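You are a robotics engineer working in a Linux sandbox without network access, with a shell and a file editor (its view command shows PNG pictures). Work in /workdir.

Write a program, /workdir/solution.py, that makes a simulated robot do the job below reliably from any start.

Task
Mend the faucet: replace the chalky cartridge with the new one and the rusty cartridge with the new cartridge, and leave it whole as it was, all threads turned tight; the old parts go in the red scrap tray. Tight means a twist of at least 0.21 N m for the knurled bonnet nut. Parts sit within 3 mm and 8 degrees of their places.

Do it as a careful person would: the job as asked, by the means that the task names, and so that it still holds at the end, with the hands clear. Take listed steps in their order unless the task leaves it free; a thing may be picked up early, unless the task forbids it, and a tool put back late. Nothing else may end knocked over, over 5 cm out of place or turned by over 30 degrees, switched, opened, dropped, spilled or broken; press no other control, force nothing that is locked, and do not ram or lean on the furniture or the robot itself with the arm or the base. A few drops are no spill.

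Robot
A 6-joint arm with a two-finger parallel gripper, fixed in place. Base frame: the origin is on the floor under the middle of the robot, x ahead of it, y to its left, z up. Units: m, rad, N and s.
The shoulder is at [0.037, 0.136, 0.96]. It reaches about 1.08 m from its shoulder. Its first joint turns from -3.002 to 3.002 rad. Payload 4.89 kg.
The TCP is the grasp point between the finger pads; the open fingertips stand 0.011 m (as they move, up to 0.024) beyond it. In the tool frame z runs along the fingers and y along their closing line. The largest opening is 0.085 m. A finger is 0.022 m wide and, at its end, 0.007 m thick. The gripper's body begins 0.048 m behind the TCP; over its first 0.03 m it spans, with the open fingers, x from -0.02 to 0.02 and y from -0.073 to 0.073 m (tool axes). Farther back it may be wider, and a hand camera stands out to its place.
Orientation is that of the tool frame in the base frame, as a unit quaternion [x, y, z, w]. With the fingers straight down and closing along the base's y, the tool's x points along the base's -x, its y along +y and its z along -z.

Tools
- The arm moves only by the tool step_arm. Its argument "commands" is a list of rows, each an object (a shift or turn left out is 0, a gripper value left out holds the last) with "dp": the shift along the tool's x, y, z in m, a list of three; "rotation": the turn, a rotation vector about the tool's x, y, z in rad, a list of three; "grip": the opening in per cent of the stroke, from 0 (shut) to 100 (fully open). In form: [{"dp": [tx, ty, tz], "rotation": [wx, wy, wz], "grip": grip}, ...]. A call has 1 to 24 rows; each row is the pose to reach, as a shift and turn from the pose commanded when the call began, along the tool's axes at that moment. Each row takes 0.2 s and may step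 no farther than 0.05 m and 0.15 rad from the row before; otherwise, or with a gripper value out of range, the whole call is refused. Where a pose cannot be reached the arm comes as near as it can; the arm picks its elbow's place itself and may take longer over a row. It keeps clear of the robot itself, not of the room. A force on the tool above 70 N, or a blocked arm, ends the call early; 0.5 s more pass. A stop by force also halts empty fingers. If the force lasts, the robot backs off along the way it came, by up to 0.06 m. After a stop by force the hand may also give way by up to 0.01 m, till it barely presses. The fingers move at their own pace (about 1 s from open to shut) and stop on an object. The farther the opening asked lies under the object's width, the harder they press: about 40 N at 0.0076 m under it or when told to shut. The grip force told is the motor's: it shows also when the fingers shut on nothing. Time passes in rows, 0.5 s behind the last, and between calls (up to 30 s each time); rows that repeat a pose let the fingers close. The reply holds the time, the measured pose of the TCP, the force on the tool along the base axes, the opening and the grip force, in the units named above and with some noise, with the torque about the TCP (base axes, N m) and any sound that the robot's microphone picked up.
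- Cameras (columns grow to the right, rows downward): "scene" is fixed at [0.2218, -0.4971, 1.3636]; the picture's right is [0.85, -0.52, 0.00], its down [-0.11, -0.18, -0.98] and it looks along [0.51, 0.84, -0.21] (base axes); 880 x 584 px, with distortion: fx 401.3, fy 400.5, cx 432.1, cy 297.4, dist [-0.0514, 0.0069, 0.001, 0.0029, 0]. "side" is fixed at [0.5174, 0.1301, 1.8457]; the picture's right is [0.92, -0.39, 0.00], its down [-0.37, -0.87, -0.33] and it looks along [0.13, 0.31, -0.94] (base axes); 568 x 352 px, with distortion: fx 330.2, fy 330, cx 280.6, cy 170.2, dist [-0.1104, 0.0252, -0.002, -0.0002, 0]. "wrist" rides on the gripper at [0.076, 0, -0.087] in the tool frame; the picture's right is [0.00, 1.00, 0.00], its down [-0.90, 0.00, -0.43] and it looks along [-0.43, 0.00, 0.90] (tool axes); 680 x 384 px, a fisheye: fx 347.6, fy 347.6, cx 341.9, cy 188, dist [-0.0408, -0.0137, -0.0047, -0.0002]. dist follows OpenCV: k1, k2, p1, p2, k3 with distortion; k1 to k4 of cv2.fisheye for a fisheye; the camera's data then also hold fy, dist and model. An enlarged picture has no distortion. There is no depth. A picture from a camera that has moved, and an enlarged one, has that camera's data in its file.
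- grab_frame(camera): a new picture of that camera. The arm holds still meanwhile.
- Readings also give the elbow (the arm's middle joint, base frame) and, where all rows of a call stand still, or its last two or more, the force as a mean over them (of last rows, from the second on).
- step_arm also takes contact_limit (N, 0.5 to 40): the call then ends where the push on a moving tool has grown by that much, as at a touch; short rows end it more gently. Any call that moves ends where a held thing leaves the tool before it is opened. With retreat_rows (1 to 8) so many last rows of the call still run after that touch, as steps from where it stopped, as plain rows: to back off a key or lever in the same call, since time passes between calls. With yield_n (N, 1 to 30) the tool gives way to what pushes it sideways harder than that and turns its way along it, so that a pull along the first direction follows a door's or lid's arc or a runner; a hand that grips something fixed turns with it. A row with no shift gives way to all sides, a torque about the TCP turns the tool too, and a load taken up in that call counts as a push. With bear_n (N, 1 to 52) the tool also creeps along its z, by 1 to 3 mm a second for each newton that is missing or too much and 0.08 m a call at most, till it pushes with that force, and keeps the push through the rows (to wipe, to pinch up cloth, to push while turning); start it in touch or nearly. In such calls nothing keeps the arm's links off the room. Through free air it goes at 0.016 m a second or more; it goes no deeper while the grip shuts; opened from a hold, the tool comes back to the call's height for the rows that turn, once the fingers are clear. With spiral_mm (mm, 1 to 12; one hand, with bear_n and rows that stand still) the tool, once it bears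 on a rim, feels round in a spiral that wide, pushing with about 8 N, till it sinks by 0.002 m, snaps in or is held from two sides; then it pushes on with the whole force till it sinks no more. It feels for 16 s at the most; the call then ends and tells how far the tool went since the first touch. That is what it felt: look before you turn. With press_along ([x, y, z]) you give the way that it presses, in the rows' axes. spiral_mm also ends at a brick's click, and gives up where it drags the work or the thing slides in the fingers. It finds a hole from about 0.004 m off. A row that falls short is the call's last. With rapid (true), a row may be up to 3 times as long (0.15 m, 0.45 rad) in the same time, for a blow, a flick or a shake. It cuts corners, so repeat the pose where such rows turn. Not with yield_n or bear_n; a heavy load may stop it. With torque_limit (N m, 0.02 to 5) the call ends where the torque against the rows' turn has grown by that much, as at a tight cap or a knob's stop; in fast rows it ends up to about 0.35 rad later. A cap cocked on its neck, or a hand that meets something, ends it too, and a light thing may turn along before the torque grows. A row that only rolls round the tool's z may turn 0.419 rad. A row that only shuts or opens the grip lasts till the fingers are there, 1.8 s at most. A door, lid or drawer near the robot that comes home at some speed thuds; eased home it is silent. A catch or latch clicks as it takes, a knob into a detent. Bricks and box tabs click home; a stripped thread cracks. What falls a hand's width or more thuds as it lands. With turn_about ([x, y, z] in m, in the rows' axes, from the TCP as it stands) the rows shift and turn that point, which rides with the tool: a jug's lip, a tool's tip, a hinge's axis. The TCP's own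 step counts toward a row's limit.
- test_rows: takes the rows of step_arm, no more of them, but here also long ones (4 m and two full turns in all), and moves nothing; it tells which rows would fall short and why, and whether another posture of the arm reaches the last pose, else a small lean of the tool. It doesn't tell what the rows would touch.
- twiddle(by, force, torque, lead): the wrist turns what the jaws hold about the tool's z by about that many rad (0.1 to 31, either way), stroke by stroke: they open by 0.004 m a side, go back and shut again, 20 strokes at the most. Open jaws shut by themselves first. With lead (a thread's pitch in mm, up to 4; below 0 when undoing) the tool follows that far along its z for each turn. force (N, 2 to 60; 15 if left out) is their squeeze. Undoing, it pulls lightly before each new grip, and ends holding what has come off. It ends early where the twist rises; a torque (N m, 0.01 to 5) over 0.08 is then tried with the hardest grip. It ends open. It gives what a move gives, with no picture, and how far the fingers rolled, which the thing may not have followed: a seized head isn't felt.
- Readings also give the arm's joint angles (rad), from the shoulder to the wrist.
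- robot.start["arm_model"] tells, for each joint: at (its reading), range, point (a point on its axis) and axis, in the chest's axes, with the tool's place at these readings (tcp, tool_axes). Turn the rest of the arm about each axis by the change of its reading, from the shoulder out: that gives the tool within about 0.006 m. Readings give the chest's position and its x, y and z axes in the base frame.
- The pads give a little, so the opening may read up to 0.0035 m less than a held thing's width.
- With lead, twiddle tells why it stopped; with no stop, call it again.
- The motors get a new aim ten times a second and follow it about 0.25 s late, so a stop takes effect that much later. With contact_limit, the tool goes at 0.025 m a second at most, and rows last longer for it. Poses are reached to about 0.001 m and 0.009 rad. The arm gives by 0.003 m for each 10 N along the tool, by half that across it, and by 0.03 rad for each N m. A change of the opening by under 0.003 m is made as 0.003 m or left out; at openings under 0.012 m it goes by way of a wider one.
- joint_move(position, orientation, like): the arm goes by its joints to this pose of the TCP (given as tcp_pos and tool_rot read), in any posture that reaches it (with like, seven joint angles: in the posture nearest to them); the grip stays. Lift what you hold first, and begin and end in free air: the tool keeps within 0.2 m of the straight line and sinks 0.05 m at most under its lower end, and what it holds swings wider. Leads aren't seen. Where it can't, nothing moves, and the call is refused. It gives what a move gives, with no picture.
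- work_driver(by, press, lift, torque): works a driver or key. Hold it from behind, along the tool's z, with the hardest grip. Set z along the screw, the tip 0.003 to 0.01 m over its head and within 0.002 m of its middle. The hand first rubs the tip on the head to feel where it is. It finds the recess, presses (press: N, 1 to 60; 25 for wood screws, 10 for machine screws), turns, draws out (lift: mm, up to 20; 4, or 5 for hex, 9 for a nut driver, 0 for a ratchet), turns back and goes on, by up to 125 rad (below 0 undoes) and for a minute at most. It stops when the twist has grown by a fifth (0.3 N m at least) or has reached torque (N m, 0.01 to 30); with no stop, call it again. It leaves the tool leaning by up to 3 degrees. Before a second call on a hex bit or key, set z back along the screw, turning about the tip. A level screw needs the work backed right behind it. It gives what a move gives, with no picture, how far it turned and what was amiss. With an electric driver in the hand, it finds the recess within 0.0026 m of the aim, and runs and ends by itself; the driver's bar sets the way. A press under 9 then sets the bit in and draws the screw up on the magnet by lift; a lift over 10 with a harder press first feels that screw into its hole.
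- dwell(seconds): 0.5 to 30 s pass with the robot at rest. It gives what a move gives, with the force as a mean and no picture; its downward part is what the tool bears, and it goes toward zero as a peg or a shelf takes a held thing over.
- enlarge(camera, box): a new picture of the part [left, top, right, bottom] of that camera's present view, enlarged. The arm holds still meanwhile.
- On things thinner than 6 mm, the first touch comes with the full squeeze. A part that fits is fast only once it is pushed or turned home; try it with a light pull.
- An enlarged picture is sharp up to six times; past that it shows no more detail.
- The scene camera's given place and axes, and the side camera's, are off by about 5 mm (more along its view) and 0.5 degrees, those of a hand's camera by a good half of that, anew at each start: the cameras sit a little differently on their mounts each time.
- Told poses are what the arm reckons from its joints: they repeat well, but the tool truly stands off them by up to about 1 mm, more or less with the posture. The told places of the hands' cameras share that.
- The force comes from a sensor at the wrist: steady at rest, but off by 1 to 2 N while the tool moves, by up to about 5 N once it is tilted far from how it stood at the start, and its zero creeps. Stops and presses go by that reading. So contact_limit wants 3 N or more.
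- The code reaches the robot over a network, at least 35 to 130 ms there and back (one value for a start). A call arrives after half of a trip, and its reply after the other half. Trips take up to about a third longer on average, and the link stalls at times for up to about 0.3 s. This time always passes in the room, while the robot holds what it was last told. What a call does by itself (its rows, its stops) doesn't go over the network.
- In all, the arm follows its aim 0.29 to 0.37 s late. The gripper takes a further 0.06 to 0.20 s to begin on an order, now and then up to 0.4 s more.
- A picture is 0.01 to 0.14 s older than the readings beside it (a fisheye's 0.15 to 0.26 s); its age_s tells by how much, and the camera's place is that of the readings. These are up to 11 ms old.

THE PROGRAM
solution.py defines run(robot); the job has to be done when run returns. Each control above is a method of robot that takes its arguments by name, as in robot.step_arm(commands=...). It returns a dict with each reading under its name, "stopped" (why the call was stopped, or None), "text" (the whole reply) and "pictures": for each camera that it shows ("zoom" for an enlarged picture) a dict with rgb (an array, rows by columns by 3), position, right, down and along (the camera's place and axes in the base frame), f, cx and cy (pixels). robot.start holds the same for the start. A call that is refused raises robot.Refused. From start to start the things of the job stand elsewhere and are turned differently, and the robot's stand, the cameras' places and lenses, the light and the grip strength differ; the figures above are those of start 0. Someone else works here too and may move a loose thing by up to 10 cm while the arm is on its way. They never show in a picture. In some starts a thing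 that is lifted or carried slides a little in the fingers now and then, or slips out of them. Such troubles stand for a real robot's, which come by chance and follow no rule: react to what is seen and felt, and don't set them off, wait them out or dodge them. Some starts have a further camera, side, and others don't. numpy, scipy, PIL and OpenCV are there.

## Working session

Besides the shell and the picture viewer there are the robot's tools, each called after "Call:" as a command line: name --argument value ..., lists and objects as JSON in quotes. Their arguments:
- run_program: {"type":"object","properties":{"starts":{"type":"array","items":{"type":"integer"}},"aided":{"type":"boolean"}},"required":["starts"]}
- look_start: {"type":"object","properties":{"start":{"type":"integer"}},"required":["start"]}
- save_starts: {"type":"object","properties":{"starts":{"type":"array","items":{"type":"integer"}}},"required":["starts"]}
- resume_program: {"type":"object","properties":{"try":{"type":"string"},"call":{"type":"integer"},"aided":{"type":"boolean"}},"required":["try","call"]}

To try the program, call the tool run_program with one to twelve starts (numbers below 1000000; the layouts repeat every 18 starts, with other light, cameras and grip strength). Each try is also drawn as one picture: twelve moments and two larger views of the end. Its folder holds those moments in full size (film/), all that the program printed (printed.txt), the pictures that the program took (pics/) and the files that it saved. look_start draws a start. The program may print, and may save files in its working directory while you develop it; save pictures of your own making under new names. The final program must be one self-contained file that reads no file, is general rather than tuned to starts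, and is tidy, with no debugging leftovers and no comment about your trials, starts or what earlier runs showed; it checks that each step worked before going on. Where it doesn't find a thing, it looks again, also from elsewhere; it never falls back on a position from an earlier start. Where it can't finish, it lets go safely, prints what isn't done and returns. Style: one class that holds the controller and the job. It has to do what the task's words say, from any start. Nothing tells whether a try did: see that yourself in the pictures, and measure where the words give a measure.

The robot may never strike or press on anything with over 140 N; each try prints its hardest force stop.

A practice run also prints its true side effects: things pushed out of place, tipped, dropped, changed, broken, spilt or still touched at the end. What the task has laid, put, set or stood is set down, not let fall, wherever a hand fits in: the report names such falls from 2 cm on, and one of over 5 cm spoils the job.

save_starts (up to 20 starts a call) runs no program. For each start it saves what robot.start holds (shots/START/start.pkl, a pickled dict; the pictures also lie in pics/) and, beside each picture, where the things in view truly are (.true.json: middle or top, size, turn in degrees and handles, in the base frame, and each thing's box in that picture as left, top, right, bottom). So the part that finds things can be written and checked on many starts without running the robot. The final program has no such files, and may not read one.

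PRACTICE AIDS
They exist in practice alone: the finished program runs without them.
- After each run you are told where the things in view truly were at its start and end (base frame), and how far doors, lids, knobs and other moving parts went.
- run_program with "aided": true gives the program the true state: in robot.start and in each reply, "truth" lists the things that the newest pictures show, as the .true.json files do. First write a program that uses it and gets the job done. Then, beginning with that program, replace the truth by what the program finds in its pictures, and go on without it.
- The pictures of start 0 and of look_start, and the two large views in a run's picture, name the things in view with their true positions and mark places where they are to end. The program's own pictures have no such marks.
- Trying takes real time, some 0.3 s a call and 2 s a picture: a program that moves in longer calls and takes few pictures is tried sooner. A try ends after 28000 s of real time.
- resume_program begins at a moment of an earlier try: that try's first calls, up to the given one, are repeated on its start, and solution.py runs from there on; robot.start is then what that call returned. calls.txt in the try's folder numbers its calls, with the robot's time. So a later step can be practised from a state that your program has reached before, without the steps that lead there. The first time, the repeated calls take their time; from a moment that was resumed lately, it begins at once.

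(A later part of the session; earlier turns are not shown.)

Call:
run_program --starts '[2,4,6,8,9,10,11,12]' --aided true

```text
start 2: the program ran to its end; ended at 1188 s after 686 calls; force stops 0; side effects: none; picture: runs/018_start2/film.png
truly, at the start (base frame, m): demonstration faucet middle [0.334, 0.672, 0.849], turned -42.0 degrees; new cartridge middle [0.055, 0.888, 0.772], turned -21.0 degrees; new cartridge middle [0.153, 0.913, 0.804], turned 80.0 degrees; hot handle middle [0.258, 0.741, 0.86], turned -42.0 degrees; cold handle middle [0.409, 0.604, 0.86], turned -42.0 degrees; scrap top [0.529, 0.464, 0.764], turned -48.0 degrees
truly, at the end (base frame, m): demonstration faucet middle [0.333, 0.673, 0.849], turned -42.0 degrees; new cartridge middle [0.409, 0.604, 0.856], turned -28.0 degrees; new cartridge middle [0.258, 0.742, 0.856], turned 110.0 degrees; hot handle middle [0.258, 0.741, 0.86], turned -42.0 degrees; cold handle middle [0.409, 0.604, 0.86], turned -42.0 degrees; chalky cartridge middle [0.498, 0.473, 0.776], turned -43.0 degrees; rusty cartridge middle [0.553, 0.484, 0.796], turned -89.0 degrees; scrap top [0.529, 0.464, 0.764], turned -48.0 degrees; red scrap tray middle [0.529, 0.464, 0.772], turned -48.0 degrees; blue parts tray middle [0.629, 0.665, 0.77], turned -43.0 degrees; outlet tailpiece middle [0.434, 0.897, 0.791], turned -159.0 degrees; outlet union nut middle [0.428, 0.914, 0.791], turned 21.0 degrees
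truly, parts that move: desk sign back leaf turns from -20 (shut) to 0 (open) degrees: 0 at the start, 0 to 0 on the way, 0 at the end; kit box left side turns from 90 (shut) to 0 (open) degrees: -0 at the start, -0 to -0 on the way, -0 at the end; kit box left front ear turns from 90 (shut) to 0 (open) degrees: -0 at the start, -0 to -0 on the way, -0 at the end; kit box left back ear turns from 90 (shut) to 0 (open) degrees: -0 at the start, -0 to -0 on the way, -0 at the end; kit box left lid wing turns from 90 (shut) to 0 (open) degrees: 0 at the start, 0 to 0 on the way, 0 at the end
[148] INJECTED drop chalky cartridge [0.31  0.704 1.075]
[148] Trying again to put the chalky cartridge in the scrap tray: the chalky cartridge slipped out
[441] INJECTED drop cold nut [0.461 0.625 0.937]
[441] Trying again to take off the cold nut: the cold nut slipped out
[491] Trying again to fit the new cold cartridge: no ground under the new cartridge where it was expected
[500] While backing off: no ground under the new cartridge where it was expected
[521] Trying again to fit the new cold cartridge: cannot make out the new cartridge
[686] The faucet is mended.

start 4: the program ran to its end; ended at 1500 s after 863 calls; force stops 0; side effects: fc old hot was dropped, not set down; picture: runs/018_start4/film.png
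truly, at the start (base frame, m): demonstration faucet middle [0.293, 0.613, 0.849], turned -46.0 degrees; new cartridge middle [0.039, 0.841, 0.804], turned -18.0 degrees; new cartridge middle [0.03, 0.764, 0.772], turned -55.0 degrees; hot handle middle [0.222, 0.687, 0.86], turned -46.0 degrees; cold handle middle [0.363, 0.54, 0.86], turned -46.0 degrees; scrap top [0.456, 0.385, 0.764], turned -25.0 degrees; red scrap tray middle [0.456, 0.385, 0.772], turned -25.0 degrees; blue parts tray middle [0.559, 0.594, 0.77], turned -43.0 degrees
truly, at the end (base frame, m): demonstration faucet middle [0.292, 0.613, 0.849], turned -47.0 degrees; new cartridge middle [0.223, 0.687, 0.856], turned -3.0 degrees; new cartridge middle [0.363, 0.538, 0.856], turned -86.0 degrees; hot handle middle [0.222, 0.687, 0.86], turned -47.0 degrees; cold handle middle [0.362, 0.539, 0.86], turned 133.0 degrees; chalky cartridge middle [0.469, 0.413, 0.776], turned -107.0 degrees; rusty cartridge middle [0.474, 0.355, 0.776], turned -120.0 degrees; scrap top [0.456, 0.385, 0.764], turned -25.0 degrees; red scrap tray middle [0.456, 0.385, 0.772], turned -25.0 degrees; blue parts tray middle [0.559, 0.594, 0.77], turned -43.0 degrees; outlet tailpiece middle [0.364, 0.826, 0.791], turned -159.0 degrees; outlet union nut middle [0.357, 0.843, 0.791], turned 21.0 degrees
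truly, parts that move: desk sign back leaf turns from -20 (shut) to 0 (open) degrees: 0 at the start, 0 to 0 on the way, 0 at the end; torch button slides from 0 (shut) to 3 (open) mm: -0 at the start, -0 to -0 on the way, -0 at the end
[150] INJECTED drop chalky cartridge [0.433 0.425 0.892]
[150] Trying again to put the chalky cartridge in the scrap tray: the chalky cartridge slipped out
[309] INJECTED drop hot handle [0.221 0.837 0.893]
[309] Trying again to put on the hot handle: the hot handle slipped out
[497] INJECTED drop rusty cartridge [0.403 0.445 1.073]
[497] Trying again to put the rusty cartridge in the scrap tray: the rusty cartridge slipped out
[554] Trying again to fit the new cold cartridge: no ground under the new cartridge where it was expected
[558] INJECTED drop new cartridge [0.171 0.819 1.073]
[558] While backing off: the new cartridge slipped out
[715] INJECTED drop cold handle [0.407 0.687 0.96 ]
[715] Trying again to put on the cold handle: the cold handle slipped out
[754] Trying again to put on the cold handle: no room to put the cold handle
[777] Trying again to put on the cold handle: no room to put the cold handle
[863] The faucet is mended.

start 6: the program ran to its end; ended at 123 s after 95 calls; force stops 0; side effects: none; picture: runs/018_start6/film.png
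truly, at the start (base frame, m): demonstration faucet middle [0.349, 0.678, 0.849], turned -43.0 degrees; new cartridge middle [0.206, 0.949, 0.772], turned -33.0 degrees; new cartridge middle [0.176, 0.809, 0.804], turned -114.0 degrees; hot handle middle [0.274, 0.747, 0.86], turned -43.0 degrees; cold handle middle [0.424, 0.609, 0.86], turned -43.0 degrees; scrap top [0.547, 0.438, 0.764], turned -57.0 degrees; red scrap tray middle [0.547, 0.438, 0.772], turned -57.0 degrees; grey tailpiece middle [0.813, 0.474, 0.82], turned 135.0 degrees
truly, at the end (base frame, m): demonstration faucet middle [0.349, 0.678, 0.849], turned -43.0 degrees; new cartridge middle [0.206, 0.949, 0.772], turned -33.0 degrees; new cartridge middle [0.176, 0.809, 0.804], turned -114.0 degrees; knurled bonnet nut middle [0.274, 0.747, 0.853], turned -43.0 degrees; hot handle middle [0.653, 0.851, 0.782], turned 120.0 degrees; cold handle middle [0.424, 0.609, 0.86], turned -43.0 degrees; chalky cartridge middle [0.274, 0.747, 0.856], turned -43.0 degrees; scrap top [0.547, 0.438, 0.764], turned -57.0 degrees; spare tailpiece o-ring middle [0.873, 0.4, 0.791], turned -45.0 degrees; grey tailpiece middle [0.813, 0.474, 0.82], turned 135.0 degrees; spare tailpiece middle [0.873, 0.4, 0.776], turned -45.0 degrees; grey union nut middle [0.813, 0.474, 0.801], turned -45.0 degrees; spare union nut middle [0.93, 0.35, 0.774], turned -45.0 degrees; grey pipe union middle [0.813, 0.474, 0.782], turned -45.0 degrees; lid middle [1.004, 0.438, 0.799], turned -55.0 degrees; white ball valve handle middle [0.933, 0.537, 0.819], turned to 0.0 degrees (shut 90.0, open 0.0)
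truly, parts that move: desk sign back leaf turns from -20 (shut) to 0 (open) degrees: 0 at the start, -12.5 to 0 on the way, -12.5 at the end; kit box left side turns from 90 (shut) to 0 (open) degrees: -0 at the start, -0 to -0 on the way, -0 at the end; kit box left front ear turns from 90 (shut) to 0 (open) degrees: -0 at the start, -0 to -0 on the way, -0 at the end; white ball valve handle turns from 90 (shut) to 0 (open) degrees: 0 at the start, 0 to 0 on the way, 0 at the end
[81] INJECTED drop hot handle [0.396 0.777 0.969]
[81] Trying again to take off the hot handle: the hot handle slipped out
[95] olution.py", line 148, in take_off_handle
    grasp = self.locate(handle)
  File "solution.py", line 902, in locate
    self.search(part)
    ~~~~~~~~~~~^^^^^^
  File "solution.py", line 1393, in g
    r = f(*a, **k)
  File "solution.py", line 961, in search
    if self.confirm(part, fits):
       ~~~~~~~~~~~~^^^^^^^^^^^^
  File "solution.py", line 984, in confirm
    view = self.shoot(point, 0.5 * part.height + 0.025)
  File "solution.py", line 1089, in shoot
    return self.make_view(self.robot.enlarge(camera="wrist", box=box)["pictures"]["zoom"])
                          ~~~~~~~~~~~~~~~~~~^^^^^^^^^^^^^^^^^^^^^^^^^
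  File "solution.py", line 1369, in call
    near = [k for k in old if np.linalg.norm(np.array(k['centre']) - c) < 0.0025 and abs(k['tilt'] - x['tilt']) < 4]
                                                                                         ~^^^^^^^^
KeyError: 'tilt'

start 8: the program ran to its end; ended at 278 s after 229 calls; force stops 0; side effects: none; picture: runs/018_start8/film.png
truly, at the start (base frame, m): demonstration faucet middle [0.657, 0.375, 0.849], turned -47.0 degrees; new cartridge middle [0.469, 0.575, 0.804], turned 20.0 degrees; new cartridge middle [0.399, 0.505, 0.772], turned 157.0 degrees; hot handle middle [0.587, 0.449, 0.86], turned -47.0 degrees; cold handle middle [0.727, 0.3, 0.86], turned -47.0 degrees; scrap top [0.897, 0.142, 0.764], turned -73.0 degrees
truly, at the end (base frame, m): demonstration faucet middle [0.657, 0.374, 0.849], turned -47.0 degrees; new cartridge middle [0.469, 0.575, 0.804], turned 20.0 degrees; new cartridge middle [0.399, 0.505, 0.772], turned 157.0 degrees; knurled bonnet nut middle [0.587, 0.449, 0.853], turned -47.0 degrees; hot handle middle [0.935, 0.607, 0.782], turned -159.0 degrees; cold handle middle [0.727, 0.3, 0.86], turned -47.0 degrees; chalky cartridge middle [0.587, 0.448, 0.856], turned -47.0 degrees; scrap top [0.897, 0.142, 0.764], turned -73.0 degrees; outlet tailpiece middle [0.753, 0.578, 0.791], turned -159.0 degrees; outlet union nut middle [0.746, 0.596, 0.791], turned 21.0 degrees; clear check valve middle [0.724, 0.653, 0.791], turned 21.0 degrees
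truly, parts that move: desk sign back leaf turns from -20 (shut) to 0 (open) degrees: 0 at the start, -5 to 0 on the way, -5 at the end
[70] INJECTED drop hot handle [0.592 0.515 0.969]
[70] Trying again to take off the hot handle: the hot handle slipped out
[81] Trying again to take off the hot handle: no way to grasp the hot handle
[93] Trying again to take off the hot handle: no way to grasp the hot handle
[105] Trying again to take off the hot handle: no way to grasp the hot handle
[117] Trying again to take off the hot handle: no way to grasp the hot handle
[129] Trying again to take off the hot handle: no way to grasp the hot handle
[141] Trying again to take off the hot handle: no way to grasp the hot handle
[153] Trying again to take off the hot handle: no way to grasp the hot handle
[165] Trying again to take off the hot handle: no way to grasp the hot handle
[177] Trying again to take off the hot handle: no way to grasp the hot handle
[189] Trying again to take off the hot handle: no way to grasp the hot handle
[201] Trying again to take off the hot handle: no way to grasp the hot handle
[213] Trying again to take off the hot handle: no way to grasp the hot handle
[225] Trying again to take off the hot handle: no way to grasp the hot handle
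[229] Not done: take off the hot handle; take off the hot nut; put the chalky cartridge in the scrap tray; fit the new hot cartridge; put on and tighten the hot nut; put on the hot handle; take off the cold handle; take off the cold nut; put the rusty cartridge in the scrap tray; fit the new cold cartridge; put on and tighten the cold nut; put on the cold handle

start 9: the program ran to its end; ended at 488 s after 348 calls; force stops 0; side effects: fc old hot was dropped, not set down; picture: runs/018_start9/film.png
truly, at the start (base frame, m): demonstration faucet middle [0.339, 0.659, 0.849], turned -54.0 degrees; new cartridge middle [0.2, 0.877, 0.804], turned -27.0 degrees; new cartridge middle [0.065, 0.939, 0.772], turned -109.0 degrees; hot handle middle [0.278, 0.741, 0.86], turned -54.0 degrees; cold handle middle [0.4, 0.577, 0.86], turned -54.0 degrees; scrap top [0.541, 0.464, 0.764], turned -70.0 degrees; red scrap tray middle [0.541, 0.464, 0.772], turned -70.0 degrees; grey tailpiece middle [0.813, 0.474, 0.82], turned 135.0 degrees; grey union nut middle [0.813, 0.474, 0.801], turned -45.0 degrees
truly, at the end (base frame, m): demonstration faucet middle [0.339, 0.659, 0.849], turned -53.0 degrees; new cartridge middle [0.2, 0.877, 0.804], turned -27.0 degrees; new cartridge middle [0.065, 0.939, 0.772], turned -109.0 degrees; knurled bonnet nut middle [0.234, 0.717, 0.828], turned -122.0 degrees; hot handle middle [0.435, 0.779, 0.795], turned -84.0 degrees; cold handle middle [0.4, 0.577, 0.86], turned -53.0 degrees; chalky cartridge middle [0.273, 0.658, 0.832], turned -93.0 degrees; scrap top [0.541, 0.464, 0.764], turned -70.0 degrees
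truly, parts that move: desk sign back leaf turns from -20 (shut) to 0 (open) degrees: 0 at the start, 0 to 0 on the way, 0 at the end
[133] INJECTED drop hot nut [0.232 0.715 0.937]
[133] Trying again to take off the hot nut: the hot nut slipped out
[158] INJECTED drop chalky cartridge [0.343 0.67  1.076]
[158] Trying again to put the chalky cartridge in the scrap tray: the chalky cartridge slipped out
[176] Trying again to put the chalky cartridge in the scrap tray: no way to grasp the chalky cartridge
[190] Trying again to put the chalky cartridge in the scrap tray: no way to grasp the chalky cartridge
[204] Trying again to put the chalky cartridge in the scrap tray: no way to grasp the chalky cartridge
[218] Trying again to put the chalky cartridge in the scrap tray: no way to grasp the chalky cartridge
[232] Trying again to put the chalky cartridge in the scrap tray: no way to grasp the chalky cartridge
[246] Trying again to put the chalky cartridge in the scrap tray: no way to grasp the chalky cartridge
[260] Trying again to put the chalky cartridge in the scrap tray: no way to grasp the chalky cartridge
[274] Trying again to put the chalky cartridge in the scrap tray: no way to grasp the chalky cartridge
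[288] Trying again to put the chalky cartridge in the scrap tray: no way to grasp the chalky cartridge
[302] Trying again to put the chalky cartridge in the scrap tray: no way to grasp the chalky cartridge
[316] Trying again to put the chalky cartridge in the scrap tray: no way to grasp the chalky cartridge
[330] Trying again to put the chalky cartridge in the scrap tray: no way to grasp the chalky cartridge
[344] Trying again to put the chalky cartridge in the scrap tray: no way to grasp the chalky cartridge
[348] Not done: put the chalky cartridge in the scrap tray; fit the new hot cartridge; put on and tighten the hot nut; put on the hot handle; take off the cold handle; take off the cold nut; put the rusty cartridge in the scrap tray; fit the new cold cartridge; put on and tighten the cold nut; put on the cold handle

start 10: the program ran to its end; ended at 289 s after 181 calls; force stops 0; side effects: none; picture: runs/018_start10/film.png
truly, at the start (base frame, m): demonstration faucet middle [0.423, 0.596, 0.849], turned -41.0 degrees; new cartridge middle [0.187, 0.919, 0.772], turned 42.0 degrees; new cartridge middle [0.205, 0.777, 0.792], turned -35.0 degrees; hot handle middle [0.347, 0.663, 0.86], turned -41.0 degrees; cold handle middle [0.5, 0.529, 0.86], turned -41.0 degrees; scrap top [0.663, 0.396, 0.764], turned -17.0 degrees
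truly, at the end (base frame, m): demonstration faucet middle [0.423, 0.596, 0.849], turned -41.0 degrees; new cartridge middle [0.187, 0.919, 0.772], turned 42.0 degrees; new cartridge middle [0.205, 0.777, 0.792], turned -35.0 degrees; knurled bonnet nut middle [0.347, 0.663, 0.859], turned -115.0 degrees; hot handle middle [0.383, 0.828, 0.795], turned -42.0 degrees; cold handle middle [0.5, 0.529, 0.86], turned -41.0 degrees; chalky cartridge middle [0.347, 0.664, 0.856], turned -46.0 degrees; scrap top [0.663, 0.396, 0.764], turned -17.0 degrees; grey tailpiece middle [0.884, 0.403, 0.82], turned 135.0 degrees; red scrap tray middle [0.663, 0.396, 0.772], turned -17.0 degrees; grey union nut middle [0.884, 0.403, 0.801], turned -45.0 degrees; grey pipe union middle [0.884, 0.403, 0.782], turned -45.0 degrees; blue parts tray middle [0.7, 0.594, 0.77], turned -43.0 degrees; spare tailpiece o-ring middle [0.944, 0.329, 0.791], turned -45.0 degrees; spare tailpiece middle [0.944, 0.329, 0.776], turned -45.0 degrees; white ball valve handle middle [1.004, 0.467, 0.819], turned to 0.0 degrees (shut 90.0, open 0.0)
truly, parts that move: desk sign back leaf turns from -20 (shut) to 0 (open) degrees: 0 at the start, 0 to 0 on the way, 0 at the end; white ball valve handle turns from 90 (shut) to 0 (open) degrees: 0 at the start, 0 to 0 on the way, 0 at the end
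[131] INJECTED drop hot nut [0.319 0.658 0.938]
[131] Trying again to take off the hot nut: the hot nut slipped out
[181] 
  File "solution.py", line 902, in locate
    self.search(part)
    ~~~~~~~~~~~^^^^^^
  File "solution.py", line 1393, in g
    r = f(*a, **k)
  File "solution.py", line 957, in search
    for spot, level in self.spots(part, self.overview(place))[:7]]
                                        ~~~~~~~~~~~~~^^^^^^^
  File "solution.py", line 1026, in overview
    self.grip(0.085)
    ~~~~~~~~~^^^^^^^
  File "solution.py", line 773, in grip
    self.read(self.robot.step_arm(commands=[{"grip": min(100.0, width / 0.085 * 100)}] * 2))
              ~~~~~~~~~~~~~~~~~~~^^^^^^^^^^^^^^^^^^^^^^^^^^^^^^^^^^^^^^^^^^^^^^^^^^^^^^^^^^
  File "solution.py", line 1369, in call
    near = [k for k in old if np.linalg.norm(np.array(k['centre']) - c) < 0.0025 and abs(k['tilt'] - x['tilt']) < 4]
                                                                                         ~^^^^^^^^
KeyError: 'tilt'

start 11: the program ran to its end; ended at 580 s after 329 calls; force stops 0; side effects: none; picture: runs/018_start11/film.png
truly, at the start (base frame, m): demonstration faucet middle [0.332, 0.592, 0.849], turned -37.0 degrees; new cartridge middle [0.119, 0.856, 0.804], turned 75.0 degrees; new cartridge middle [0.221, 0.8, 0.804], turned -10.0 degrees; hot handle middle [0.25, 0.652, 0.86], turned -37.0 degrees; cold handle middle [0.414, 0.531, 0.86], turned -37.0 degrees; scrap top [0.556, 0.393, 0.764], turned -23.0 degrees
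truly, at the end (base frame, m): demonstration faucet middle [0.332, 0.592, 0.849], turned -37.0 degrees; new cartridge middle [0.119, 0.856, 0.804], turned 75.0 degrees; new cartridge middle [0.25, 0.653, 0.856], turned 20.0 degrees; hot handle middle [0.5, 0.655, 0.795], turned 157.0 degrees; cold handle middle [0.414, 0.531, 0.86], turned -37.0 degrees; chalky cartridge middle [0.528, 0.432, 0.796], turned -70.0 degrees; scrap top [0.556, 0.393, 0.764], turned -23.0 degrees; grey tailpiece middle [0.813, 0.403, 0.82], turned 135.0 degrees; grey union nut middle [0.813, 0.403, 0.801], turned -45.0 degrees; grey pipe union middle [0.813, 0.403, 0.782], turned -45.0 degrees; white ball valve handle middle [0.933, 0.467, 0.819], turned to 0.0 degrees (shut 90.0, open 0.0); spare tailpiece o-ring middle [0.873, 0.329, 0.791], turned -45.0 degrees; spare tailpiece middle [0.873, 0.329, 0.776], turned -45.0 degrees; white ball valve middle [0.933, 0.467, 0.793], turned -37.0 degrees; lid middle [1.004, 0.368, 0.799], turned -55.0 degrees; spare union nut middle [0.93, 0.279, 0.774], turned -45.0 degrees
truly, parts that move: desk sign back leaf turns from -20 (shut) to 0 (open) degrees: 0 at the start, 0 to 0 on the way, 0 at the end; white ball valve handle turns from 90 (shut) to 0 (open) degrees: 0 at the start, 0 to 0 on the way, 0 at the end
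[71] INJECTED drop hot handle [0.389 0.736 0.938]
[71] Trying again to take off the hot handle: the hot handle slipped out
[154] INJECTED drop chalky cartridge [0.251 0.652 0.982]
[154] Trying again to put the chalky cartridge in the scrap tray: the chalky cartridge slipped out
[214] INJECTED drop hot nut [0.213 0.617 0.929]
[214] Trying again to put on and tighten the hot nut: the hot nut slipped out
[329] y", line 230, in fit_handle
    grasp = self.locate(handle, turning=True)
  File "solution.py", line 902, in locate
    self.search(part)
    ~~~~~~~~~~~^^^^^^
  File "solution.py", line 1393, in g
    r = f(*a, **k)
  File "solution.py", line 961, in search
    if self.confirm(part, fits):
       ~~~~~~~~~~~~^^^^^^^^^^^^
  File "solution.py", line 984, in confirm
    view = self.shoot(point, 0.5 * part.height + 0.025)
  File "solution.py", line 1089, in shoot
    return self.make_view(self.robot.enlarge(camera="wrist", box=box)["pictures"]["zoom"])
                          ~~~~~~~~~~~~~~~~~~^^^^^^^^^^^^^^^^^^^^^^^^^
  File "solution.py", line 1369, in call
    near = [k for k in old if np.linalg.norm(np.array(k['centre']) - c) < 0.0025 and abs(k['tilt'] - x['tilt']) < 4]
                                                                                         ~^^^^^^^^
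KeyError: 'tilt'

start 12: the program ran to its end; ended at 199 s after 135 calls; force stops 0; side effects: none; picture: runs/018_start12/film.png
truly, at the start (base frame, m): demonstration faucet middle [0.404, 0.553, 0.849], turned -49.0 degrees; new cartridge middle [0.284, 0.818, 0.804], turned -83.0 degrees; new cartridge middle [0.231, 0.761, 0.804], turned -9.0 degrees; hot handle middle [0.337, 0.63, 0.86], turned -49.0 degrees; cold handle middle [0.471, 0.476, 0.86], turned -49.0 degrees; scrap top [0.634, 0.317, 0.764], turned -50.0 degrees; plywood cartridge holder middle [0.264, 0.786, 0.772], turned -34.0 degrees
truly, at the end (base frame, m): demonstration faucet middle [0.404, 0.553, 0.849], turned -49.0 degrees; new cartridge middle [0.284, 0.818, 0.804], turned -83.0 degrees; new cartridge middle [0.231, 0.761, 0.804], turned -9.0 degrees; hot handle middle [0.343, 0.635, 0.873], turned -54.0 degrees; cold handle middle [0.471, 0.476, 0.86], turned -49.0 degrees; scrap top [0.634, 0.317, 0.764], turned -50.0 degrees; red scrap tray middle [0.634, 0.317, 0.772], turned -50.0 degrees; grey tailpiece middle [0.919, 0.368, 0.82], turned 135.0 degrees; grey union nut middle [0.919, 0.368, 0.801], turned -45.0 degrees; grey pipe union middle [0.919, 0.368, 0.782], turned -45.0 degrees; blue parts tray middle [0.735, 0.559, 0.77], turned -43.0 degrees; spare tailpiece o-ring middle [0.979, 0.293, 0.791], turned -45.0 degrees; spare tailpiece middle [0.979, 0.293, 0.776], turned -45.0 degrees; wooden dowel middle [0.849, 0.601, 0.764], turned -39.0 degrees; spare union nut middle [1.036, 0.244, 0.774], turned -45.0 degrees; white ball valve handle middle [1.039, 0.431, 0.819], turned to 0.0 degrees (shut 90.0, open 0.0)
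truly, parts that move: desk sign back leaf turns from -20 (shut) to 0 (open) degrees: 0 at the start, 0 to 0 on the way, 0 at the end; white ball valve handle turns from 90 (shut) to 0 (open) degrees: 0 at the start, 0 to 0 on the way, 0 at the end
[69] INJECTED drop hot handle [0.366 0.645 0.97 ]
[69] Trying again to take off the hot handle: the hot handle slipped out
[116] Trying again to take off the hot handle: no way to grasp the hot handle
[135] olution.py", line 148, in take_off_handle
    grasp = self.locate(handle)
  File "solution.py", line 902, in locate
    self.search(part)
    ~~~~~~~~~~~^^^^^^
  File "solution.py", line 1393, in g
    r = f(*a, **k)
  File "solution.py", line 961, in search
    if self.confirm(part, fits):
       ~~~~~~~~~~~~^^^^^^^^^^^^
  File "solution.py", line 984, in confirm
    view = self.shoot(point, 0.5 * part.height + 0.025)
  File "solution.py", line 1089, in shoot
    return self.make_view(self.robot.enlarge(camera="wrist", box=box)["pictures"]["zoom"])
                          ~~~~~~~~~~~~~~~~~~^^^^^^^^^^^^^^^^^^^^^^^^^
  File "solution.py", line 1369, in call
    near = [k for k in old if np.linalg.norm(np.array(k['centre']) - c) < 0.0025 and abs(k['tilt'] - x['tilt']) < 4]
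                                                                                         ~^^^^^^^^
KeyError: 'tilt'
```

```bash
cd /workdir; ls; ls dev; wc -l dev/main.py; sed -n 1,330p dev/main.py
```

```text
dev
pics
runs
shots
solution.py
start0
base.py
collect.py
core.py
d2.py
dims.py
ed.py
inj.py
lim.py
lv.py
main.py
mk.sh
mont.py
mounts.pkl
off.py
p.py
pv.py
replay.py
t1.py
t2.py
t3.py
t4.py
t5.py
tail.py
vis.py
1342 dev/main.py
"""Change both cartridges of a two-handle faucet, guided by the hand camera and the wrist force."""

from types import SimpleNamespace as Record

import cv2
import numpy as np
from scipy import ndimage
from scipy.spatial.transform import Rotation

UP = np.array([0.0, 0.0, 1.0])
SPACE, PLANE, FIXED = np.eye(3), np.eye(3)[:2], np.zeros((0, 3))

# A part is a stack of drums (low, high, radius, surface), measured from its foot along its axis.
# "tips" is how near to the foot the fingertips may come, "bite" how far they pass the point gripped,
# "lying" the slope of the axis of a part on its side.
PAINT, PLAIN, HOLE = 1, 0, -1
HANDLE = dict(
    height=0.071, radius=0.0215, width=0.0435, tips=0.036, bite=0.012, lying=0.0,
    shape=[(0, 0.0202, 0.0215, PLAIN), (0.0202, 0.0291, 0.0215, PAINT), (0.0291, 0.063, 0.0215, PLAIN),
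           (0.063, 0.0695, 0.018, PLAIN), (0.0695, 0.0711, 0.0134, PAINT)])
NUT = dict(
    height=0.0163, radius=0.0165, width=0.033, tips=0.003, bite=0.005, lying=0.0,
    shape=[(0, 0.0148, 0.0164, PAINT), (0.0148, 0.0163, 0.0158, PAINT),
           (0, 0.0158, 0.0134, HOLE), (0.0158, 0.0163, 0.0077, HOLE)])
NEW_CARTRIDGE = dict(
    height=0.064, radius=0.0114, width=0.0137, tips=0.0345, bite=0.005, lying=0.08,
    shape=[(0, 0.0031, 0.0085, PLAIN), (0.0031, 0.0205, 0.0093, PAINT), (0.0205, 0.0224, 0.0094, PLAIN),
           (0.0224, 0.0292, 0.0093, PAINT), (0.0292, 0.032, 0.0114, PAINT), (0.032, 0.046, 0.0067, PAINT),
           (0.046, 0.064, 0.0041, PLAIN)])
OLD_CARTRIDGE = dict(
    NEW_CARTRIDGE,
    shape=[(0, 0.0031, 0.0085, PLAIN), (0.0031, 0.0292, 0.0093, PAINT), (0.0292, 0.032, 0.0114, PAINT),
           (0.032, 0.046, 0.0067, PAINT), (0.046, 0.064, 0.0041, PAINT)])
VALVE = dict(
    height=0.029, radius=0.013, lying=0.0,
    shape=[(0.0025, 0.0275, 0.0129, PAINT), (0.0275, 0.029, 0.0122, PAINT), (0.029, 0.02905, 0.0103, PLAIN)])

# The faucet; heights count from the seat, where the feet of cartridge and handle rest.
VALVE_SPACING = 0.204
DECK_HALF_SIZE = (0.16, 0.075)
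DECK, TABLE, SPOUT = -0.0045, -0.0645, 0.116
TRAY_FLOOR = TABLE + 0.004
NUT_TIGHT, NUT_LOOSE = 0.0203, 0.0265
LEAD = 0.0015 / (2 * np.pi)
TIGHT_ENOUGH, TIGHT_AIM = 0.25, 0.31

REACH, ROLL_LIMIT, STROKE = 0.81, 3.0, 2.75
STIFFNESS = 3000.0
HOVER = 0.06
CELL = 0.004
CLUTTER_HEIGHT = 0.06
GOOD_FIT = 0.5
TRAY_RED = 0.3
TRIES = 14


class FaucetJob:
    """The job, with the arm's controller and the measuring that it needs.

    A pose of the hand is a place and a rotation matrix ("tool"); a pose of a part is a foot and an axis.
    Whatever goes wrong raises RuntimeError, and the step in hand is then begun again with a fresh look.
    """

    def __init__(self, robot):
        self.robot = robot
        self.read(robot.start)
        self.aim = self.tcp, self.tool
        self.rests = 1
        self.shoulder = np.array(robot.start["chest position"]) + [0.06, 0.0, 0.0]
        self.mount = np.zeros(6)
        self.cast = np.ones(3)
        self.lens = self.make_view(robot.start["pictures"]["wrist"])
        self.valves, self.parts, self.spares = [], [], []
        self.held = None
        self.seat = self.grid = self.smooth = None

    # ------------------------------------------------------------------ the job

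    def run(self):
        steps = [("find the faucet", self.find_faucet, ()), ("find the new cartridges", self.find_spares, ())]
        for index, (side, worn) in enumerate((("hot", "chalky"), ("cold", "rusty"))):
            steps += [(goal, step, (index,)) for goal, step in (
                (f"take off the {side} handle", self.take_off_handle),
                (f"take off the {side} nut", self.take_off_nut),
                (f"put the {worn} cartridge in the scrap tray", self.scrap_cartridge),
                (f"fit the new {side} cartridge", self.fit_cartridge),
                (f"put on and tighten the {side} nut", self.fit_nut),
                (f"put on the {side} handle", self.fit_handle))]
        while steps and self.carry_out(*steps[0]):
            steps.pop(0)
        self.recover(rise=0.15)
        print("Not done: " + "; ".join(goal for goal, _, _ in steps) if steps else "The faucet is mended.")

    def carry_out(self, goal, step, indices):
        """Repeat a step, which looks and then acts, until its look shows that the goal is met."""
        for _ in range(TRIES):
            try:
                if step(*(self.valves[index] for index in indices)):
                    return True
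            except (RuntimeError, self.robot.Refused) as trouble:
                print(f"Trying again to {goal}: {trouble}")
                self.recover()
        return False

    def recover(self, rise=0.05):
        """Set down what is still held, open the hand and draw it back."""
        for action in (self.drop_off, lambda: self.draw_back(rise)):
            try:
                action()
            except (RuntimeError, self.robot.Refused) as trouble:
                print(f"While backing off: {trouble}")

    def find_faucet(self):
        handles = self.find_handles()
        self.seat = np.mean([handle.foot[2] for handle in handles])
        for handle, side, worn, strength in zip(handles, ("hot", "cold"), ("chalky", "rusty"), (0.09, 0.15)):
            valve = self.make_part(VALVE, f"{side} valve", "brass", 0.3, handle.foot)
            valve.handle, valve.new = handle, None
            valve.nut = self.make_part(NUT, f"{side} nut", "brass", 0.3, handle.foot + NUT_TIGHT * UP)
            valve.old = self.make_part(OLD_CARTRIDGE, f"{worn} cartridge", "brass", strength, handle.foot)
            valve.mapped = valve.opened = valve.sighted = valve.tight = valve.snapped = False
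            valve.turned = 0.0
            self.valves.append(valve)
            self.parts += [valve, handle, valve.nut, valve.old]
        for handle in handles:
            handle.word = self.lettering(handle)
        steps = np.arange(-0.6, 0.6, CELL)
        self.grid = np.stack(np.meshgrid(steps, steps, 0.0, indexing="ij"), -1)[:, :, 0] + self.frame()[0]
        self.smooth = np.zeros(self.grid.shape[:2], bool)
        return True

    def find_spares(self):
        while len(self.spares) < 2:
            middle, along, _ = self.frame()
            spare = self.make_part(NEW_CARTRIDGE, "new cartridge", "blue", 0.15, middle - 0.25 * along)
            self.search(spare)
            self.spares.append(spare)
            self.parts.append(spare)
        self.spares.sort(key=lambda spare: -spare.axis[2])
        return True

    def take_off_handle(self, valve):
        handle = valve.handle
        if not valve.mapped:
            self.map_table(valve)
        if not valve.opened:
            self.check_faucet(valve)
        grasp = self.locate(handle)
        if self.span(self.middle(handle) - valve.foot) > 0.09 or self.top(handle) < self.seat + 0.02:
            return True
        self.pick(handle, grasp)
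        valve.opened = True
        self.lift(limit=40)
        self.park([TABLE])
        return False

    def check_faucet(self, valve):
        """Put a valve on its handle's axis; if the whole faucet has been moved, find it anew."""
        place, tool = self.plan_grasp(valve.handle)
        self.travel(place - HOVER * tool[:, 2], tool)
        if self.track(valve.handle) and self.rides(valve.handle, valve):
            return self.centre(valve, valve.handle)
        valve.handle.foot, valve.mapped = valve.foot, False
        for either, handle in zip(self.valves, self.find_handles()):
            self.centre(either, handle)
        raise RuntimeError("the faucet has been moved")

    def take_off_nut(self, valve):
        nut = valve.nut
        grasp = self.locate(nut)
        if self.span(self.middle(nut) - valve.foot) > 0.02:
            return True
        if self.rides(nut, valve):
            self.unscrew(valve)
        else:
            self.pick(nut, grasp)
        self.lift()
        self.park([DECK])
        return False

    def scrap_cartridge(self, valve):
        old = valve.old
        if old.lost or old.tried:
            self.locate(old)
        if self.rides(old, valve):
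            grasp = self.plan_grasp(old)
        elif self.in_tray(old):
            return True
        else:
            grasp = self.locate(old)
        self.pick(old, grasp)
        self.lift(limit=40)
        self.put_in_tray()
        return False

    def fit_cartridge(self, valve):
        valve.new = spare = valve.new or self.spares.pop(0)
        if not valve.sighted and not self.rides(spare, valve):
            self.sight_valve(valve)
        grasp = self.locate(spare, turning=True)
        if self.rides(spare, valve) and abs(spare.foot[2] - self.seat) < 0.002:
            self.centre(valve, spare)
            return True
        if not self.upright(spare):
            self.turn_up(spare, grasp)
            return False
        self.pick(spare, grasp)
        self.lift()
        valve.sighted = False
        self.set_on(valve, 0.0, entry=VALVE["height"], force=10)
        return False

    def fit_nut(self, valve):
        nut = valve.nut
        grasp = self.locate(nut, turning=True)
        if self.rides(nut, valve):
            if valve.tight:
                return True
            self.tighten(valve)
        elif self.upright(nut):
            self.pick(nut, grasp)
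            self.lift()
            self.set_on(valve, NUT_LOOSE, entry=NEW_CARTRIDGE["height"], force=3, slack=0.007)
        else:
            self.turn_up(nut, grasp)
        return False

    def fit_handle(self, valve):
        handle = valve.handle
        grasp = self.locate(handle, turning=True)
        if self.rides(handle, valve):
            if valve.snapped:
                return True
            self.press_home(valve)
        elif self.upright(handle):
            turn = self.cap_turn(handle)
            self.pick(handle, grasp)
            self.lift()
            tool = self.turned_within_limit(valve.foot, self.align(valve.foot, UP, grasp[1])[1], -turn)
            self.set_on(valve, 0.0, entry=NEW_CARTRIDGE["height"], force=8, slack=0.005, tool=tool)
        else:
            self.turn_up(handle, grasp)
        return False

    # ------------------------------------------------------------------ threads and push fits

    def unscrew(self, valve):
        """Turn the nut back stroke by stroke until it follows a light pull, and keep it in the hand."""
        nut = valve.nut
        self.reach_nut(valve)
        for stroke in range(10):
            free, _ = self.regrip(STROKE if stroke else 0.0)
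            self.screw(-STROKE - self.roll(*self.aim))
            nut.foot = nut.foot + (self.aim[0] - self.grasp_place(nut, self.aim[1]))[2] * UP
            if self.yields_to_pull(free, 0.0025):
                nut.foot = nut.foot + 0.0025 * UP
                valve.turned = 0.0
                return self.take(nut)
        raise RuntimeError("the nut does not come off")

    def tighten(self, valve):
        """Run the nut down with a grip that slips at the seat, then draw it up to the torque."""
        nut = valve.nut
        nut.foot = valve.foot + max(NUT_LOOSE - valve.turned * LEAD, NUT_TIGHT) * UP
        self.reach_nut(valve)
        light = nut.width - 0.002
        self.regrip(0.0, light)
        self.regrip(-np.pi / 2, light)
        free, slack = self.regrip(-STROKE, light)
        while abs(self.torque[2] - slack) < 0.12:
            if valve.turned > 45:
                valve.turned = 0.0
                raise RuntimeError("the nut does not take its thread")
            if self.roll(*self.aim) > STROKE - 0.2:
                free, slack = self.regrip(-STROKE, light)
            self.press(free, 4.0, tolerance=2.0)
            angle = min(1.4, STROKE - self.roll(*self.aim))
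            self.screw(angle)
            valve.turned += angle
        _, slack = self.regrip(-1.0)
        twist = 0.0
        for _ in range(40):
            self.screw(0.04)
            twist = max(twist, abs(self.torque[2] - slack))
            if twist > TIGHT_AIM:
                break
        self.release(nut)
        if twist < TIGHT_ENOUGH:
            raise RuntimeError("the nut is not tight")
        nut.foot = valve.foot + NUT_TIGHT * UP
        valve.tight = True

    def reach_nut(self, valve):
        """Bring the open fingers round the nut, on the valve's own axis."""
        nut = valve.nut
        nut.foot, nut.axis = np.append(valve.foot[:2], nut.foot[2]), UP
        tool = self.facing(self.bearing(valve.foot))
        self.approach(self.grasp_place(nut, tool), tool)

    def screw(self, angle):
        """Roll the hand about its own axis and follow the thread's lead."""
        place, tool = self.aim
        if self.push(place - angle * LEAD * UP, self.spin(-angle * UP) @ tool, turn=0.14):
            raise RuntimeError("turning the nut was stopped")

    def regrip(self, roll, width=0.0):
        """Take the nut anew at this roll of the wrist; tell the force and twist of the free hand."""
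        place = np.append(self.aim[0][:2], self.tcp[2])
        self.push(place, self.aim[1])
        self.grip(NUT["width"] + 0.014)
        tool = self.aim[1] @ self.spin((roll - self.roll(*self.aim)) * UP)
        self.move(place, tool, turn=0.4, shift=False)
        zero = self.force[2], self.torque[2]
        self.grip(width)
        if abs(self.width - NUT["width"]) > 0.004:
            raise RuntimeError("the nut is not between the fingers")
        return zero

    def yields_to_pull(self, free, distance):
        """Whether the gripped thing follows a short pull; if not, the hand goes back."""
        place, tool = self.aim
        self.push(self.tcp + distance * UP, tool, step=0.001)
        if free - self.force[2] < 0.35 * STIFFNESS * distance:
            return True
        self.push(place, tool)
        return False

    def press_home(self, valve):
        """Press the cap with the shut fingertips, then try the handle with a light pull."""
        handle = valve.handle
```

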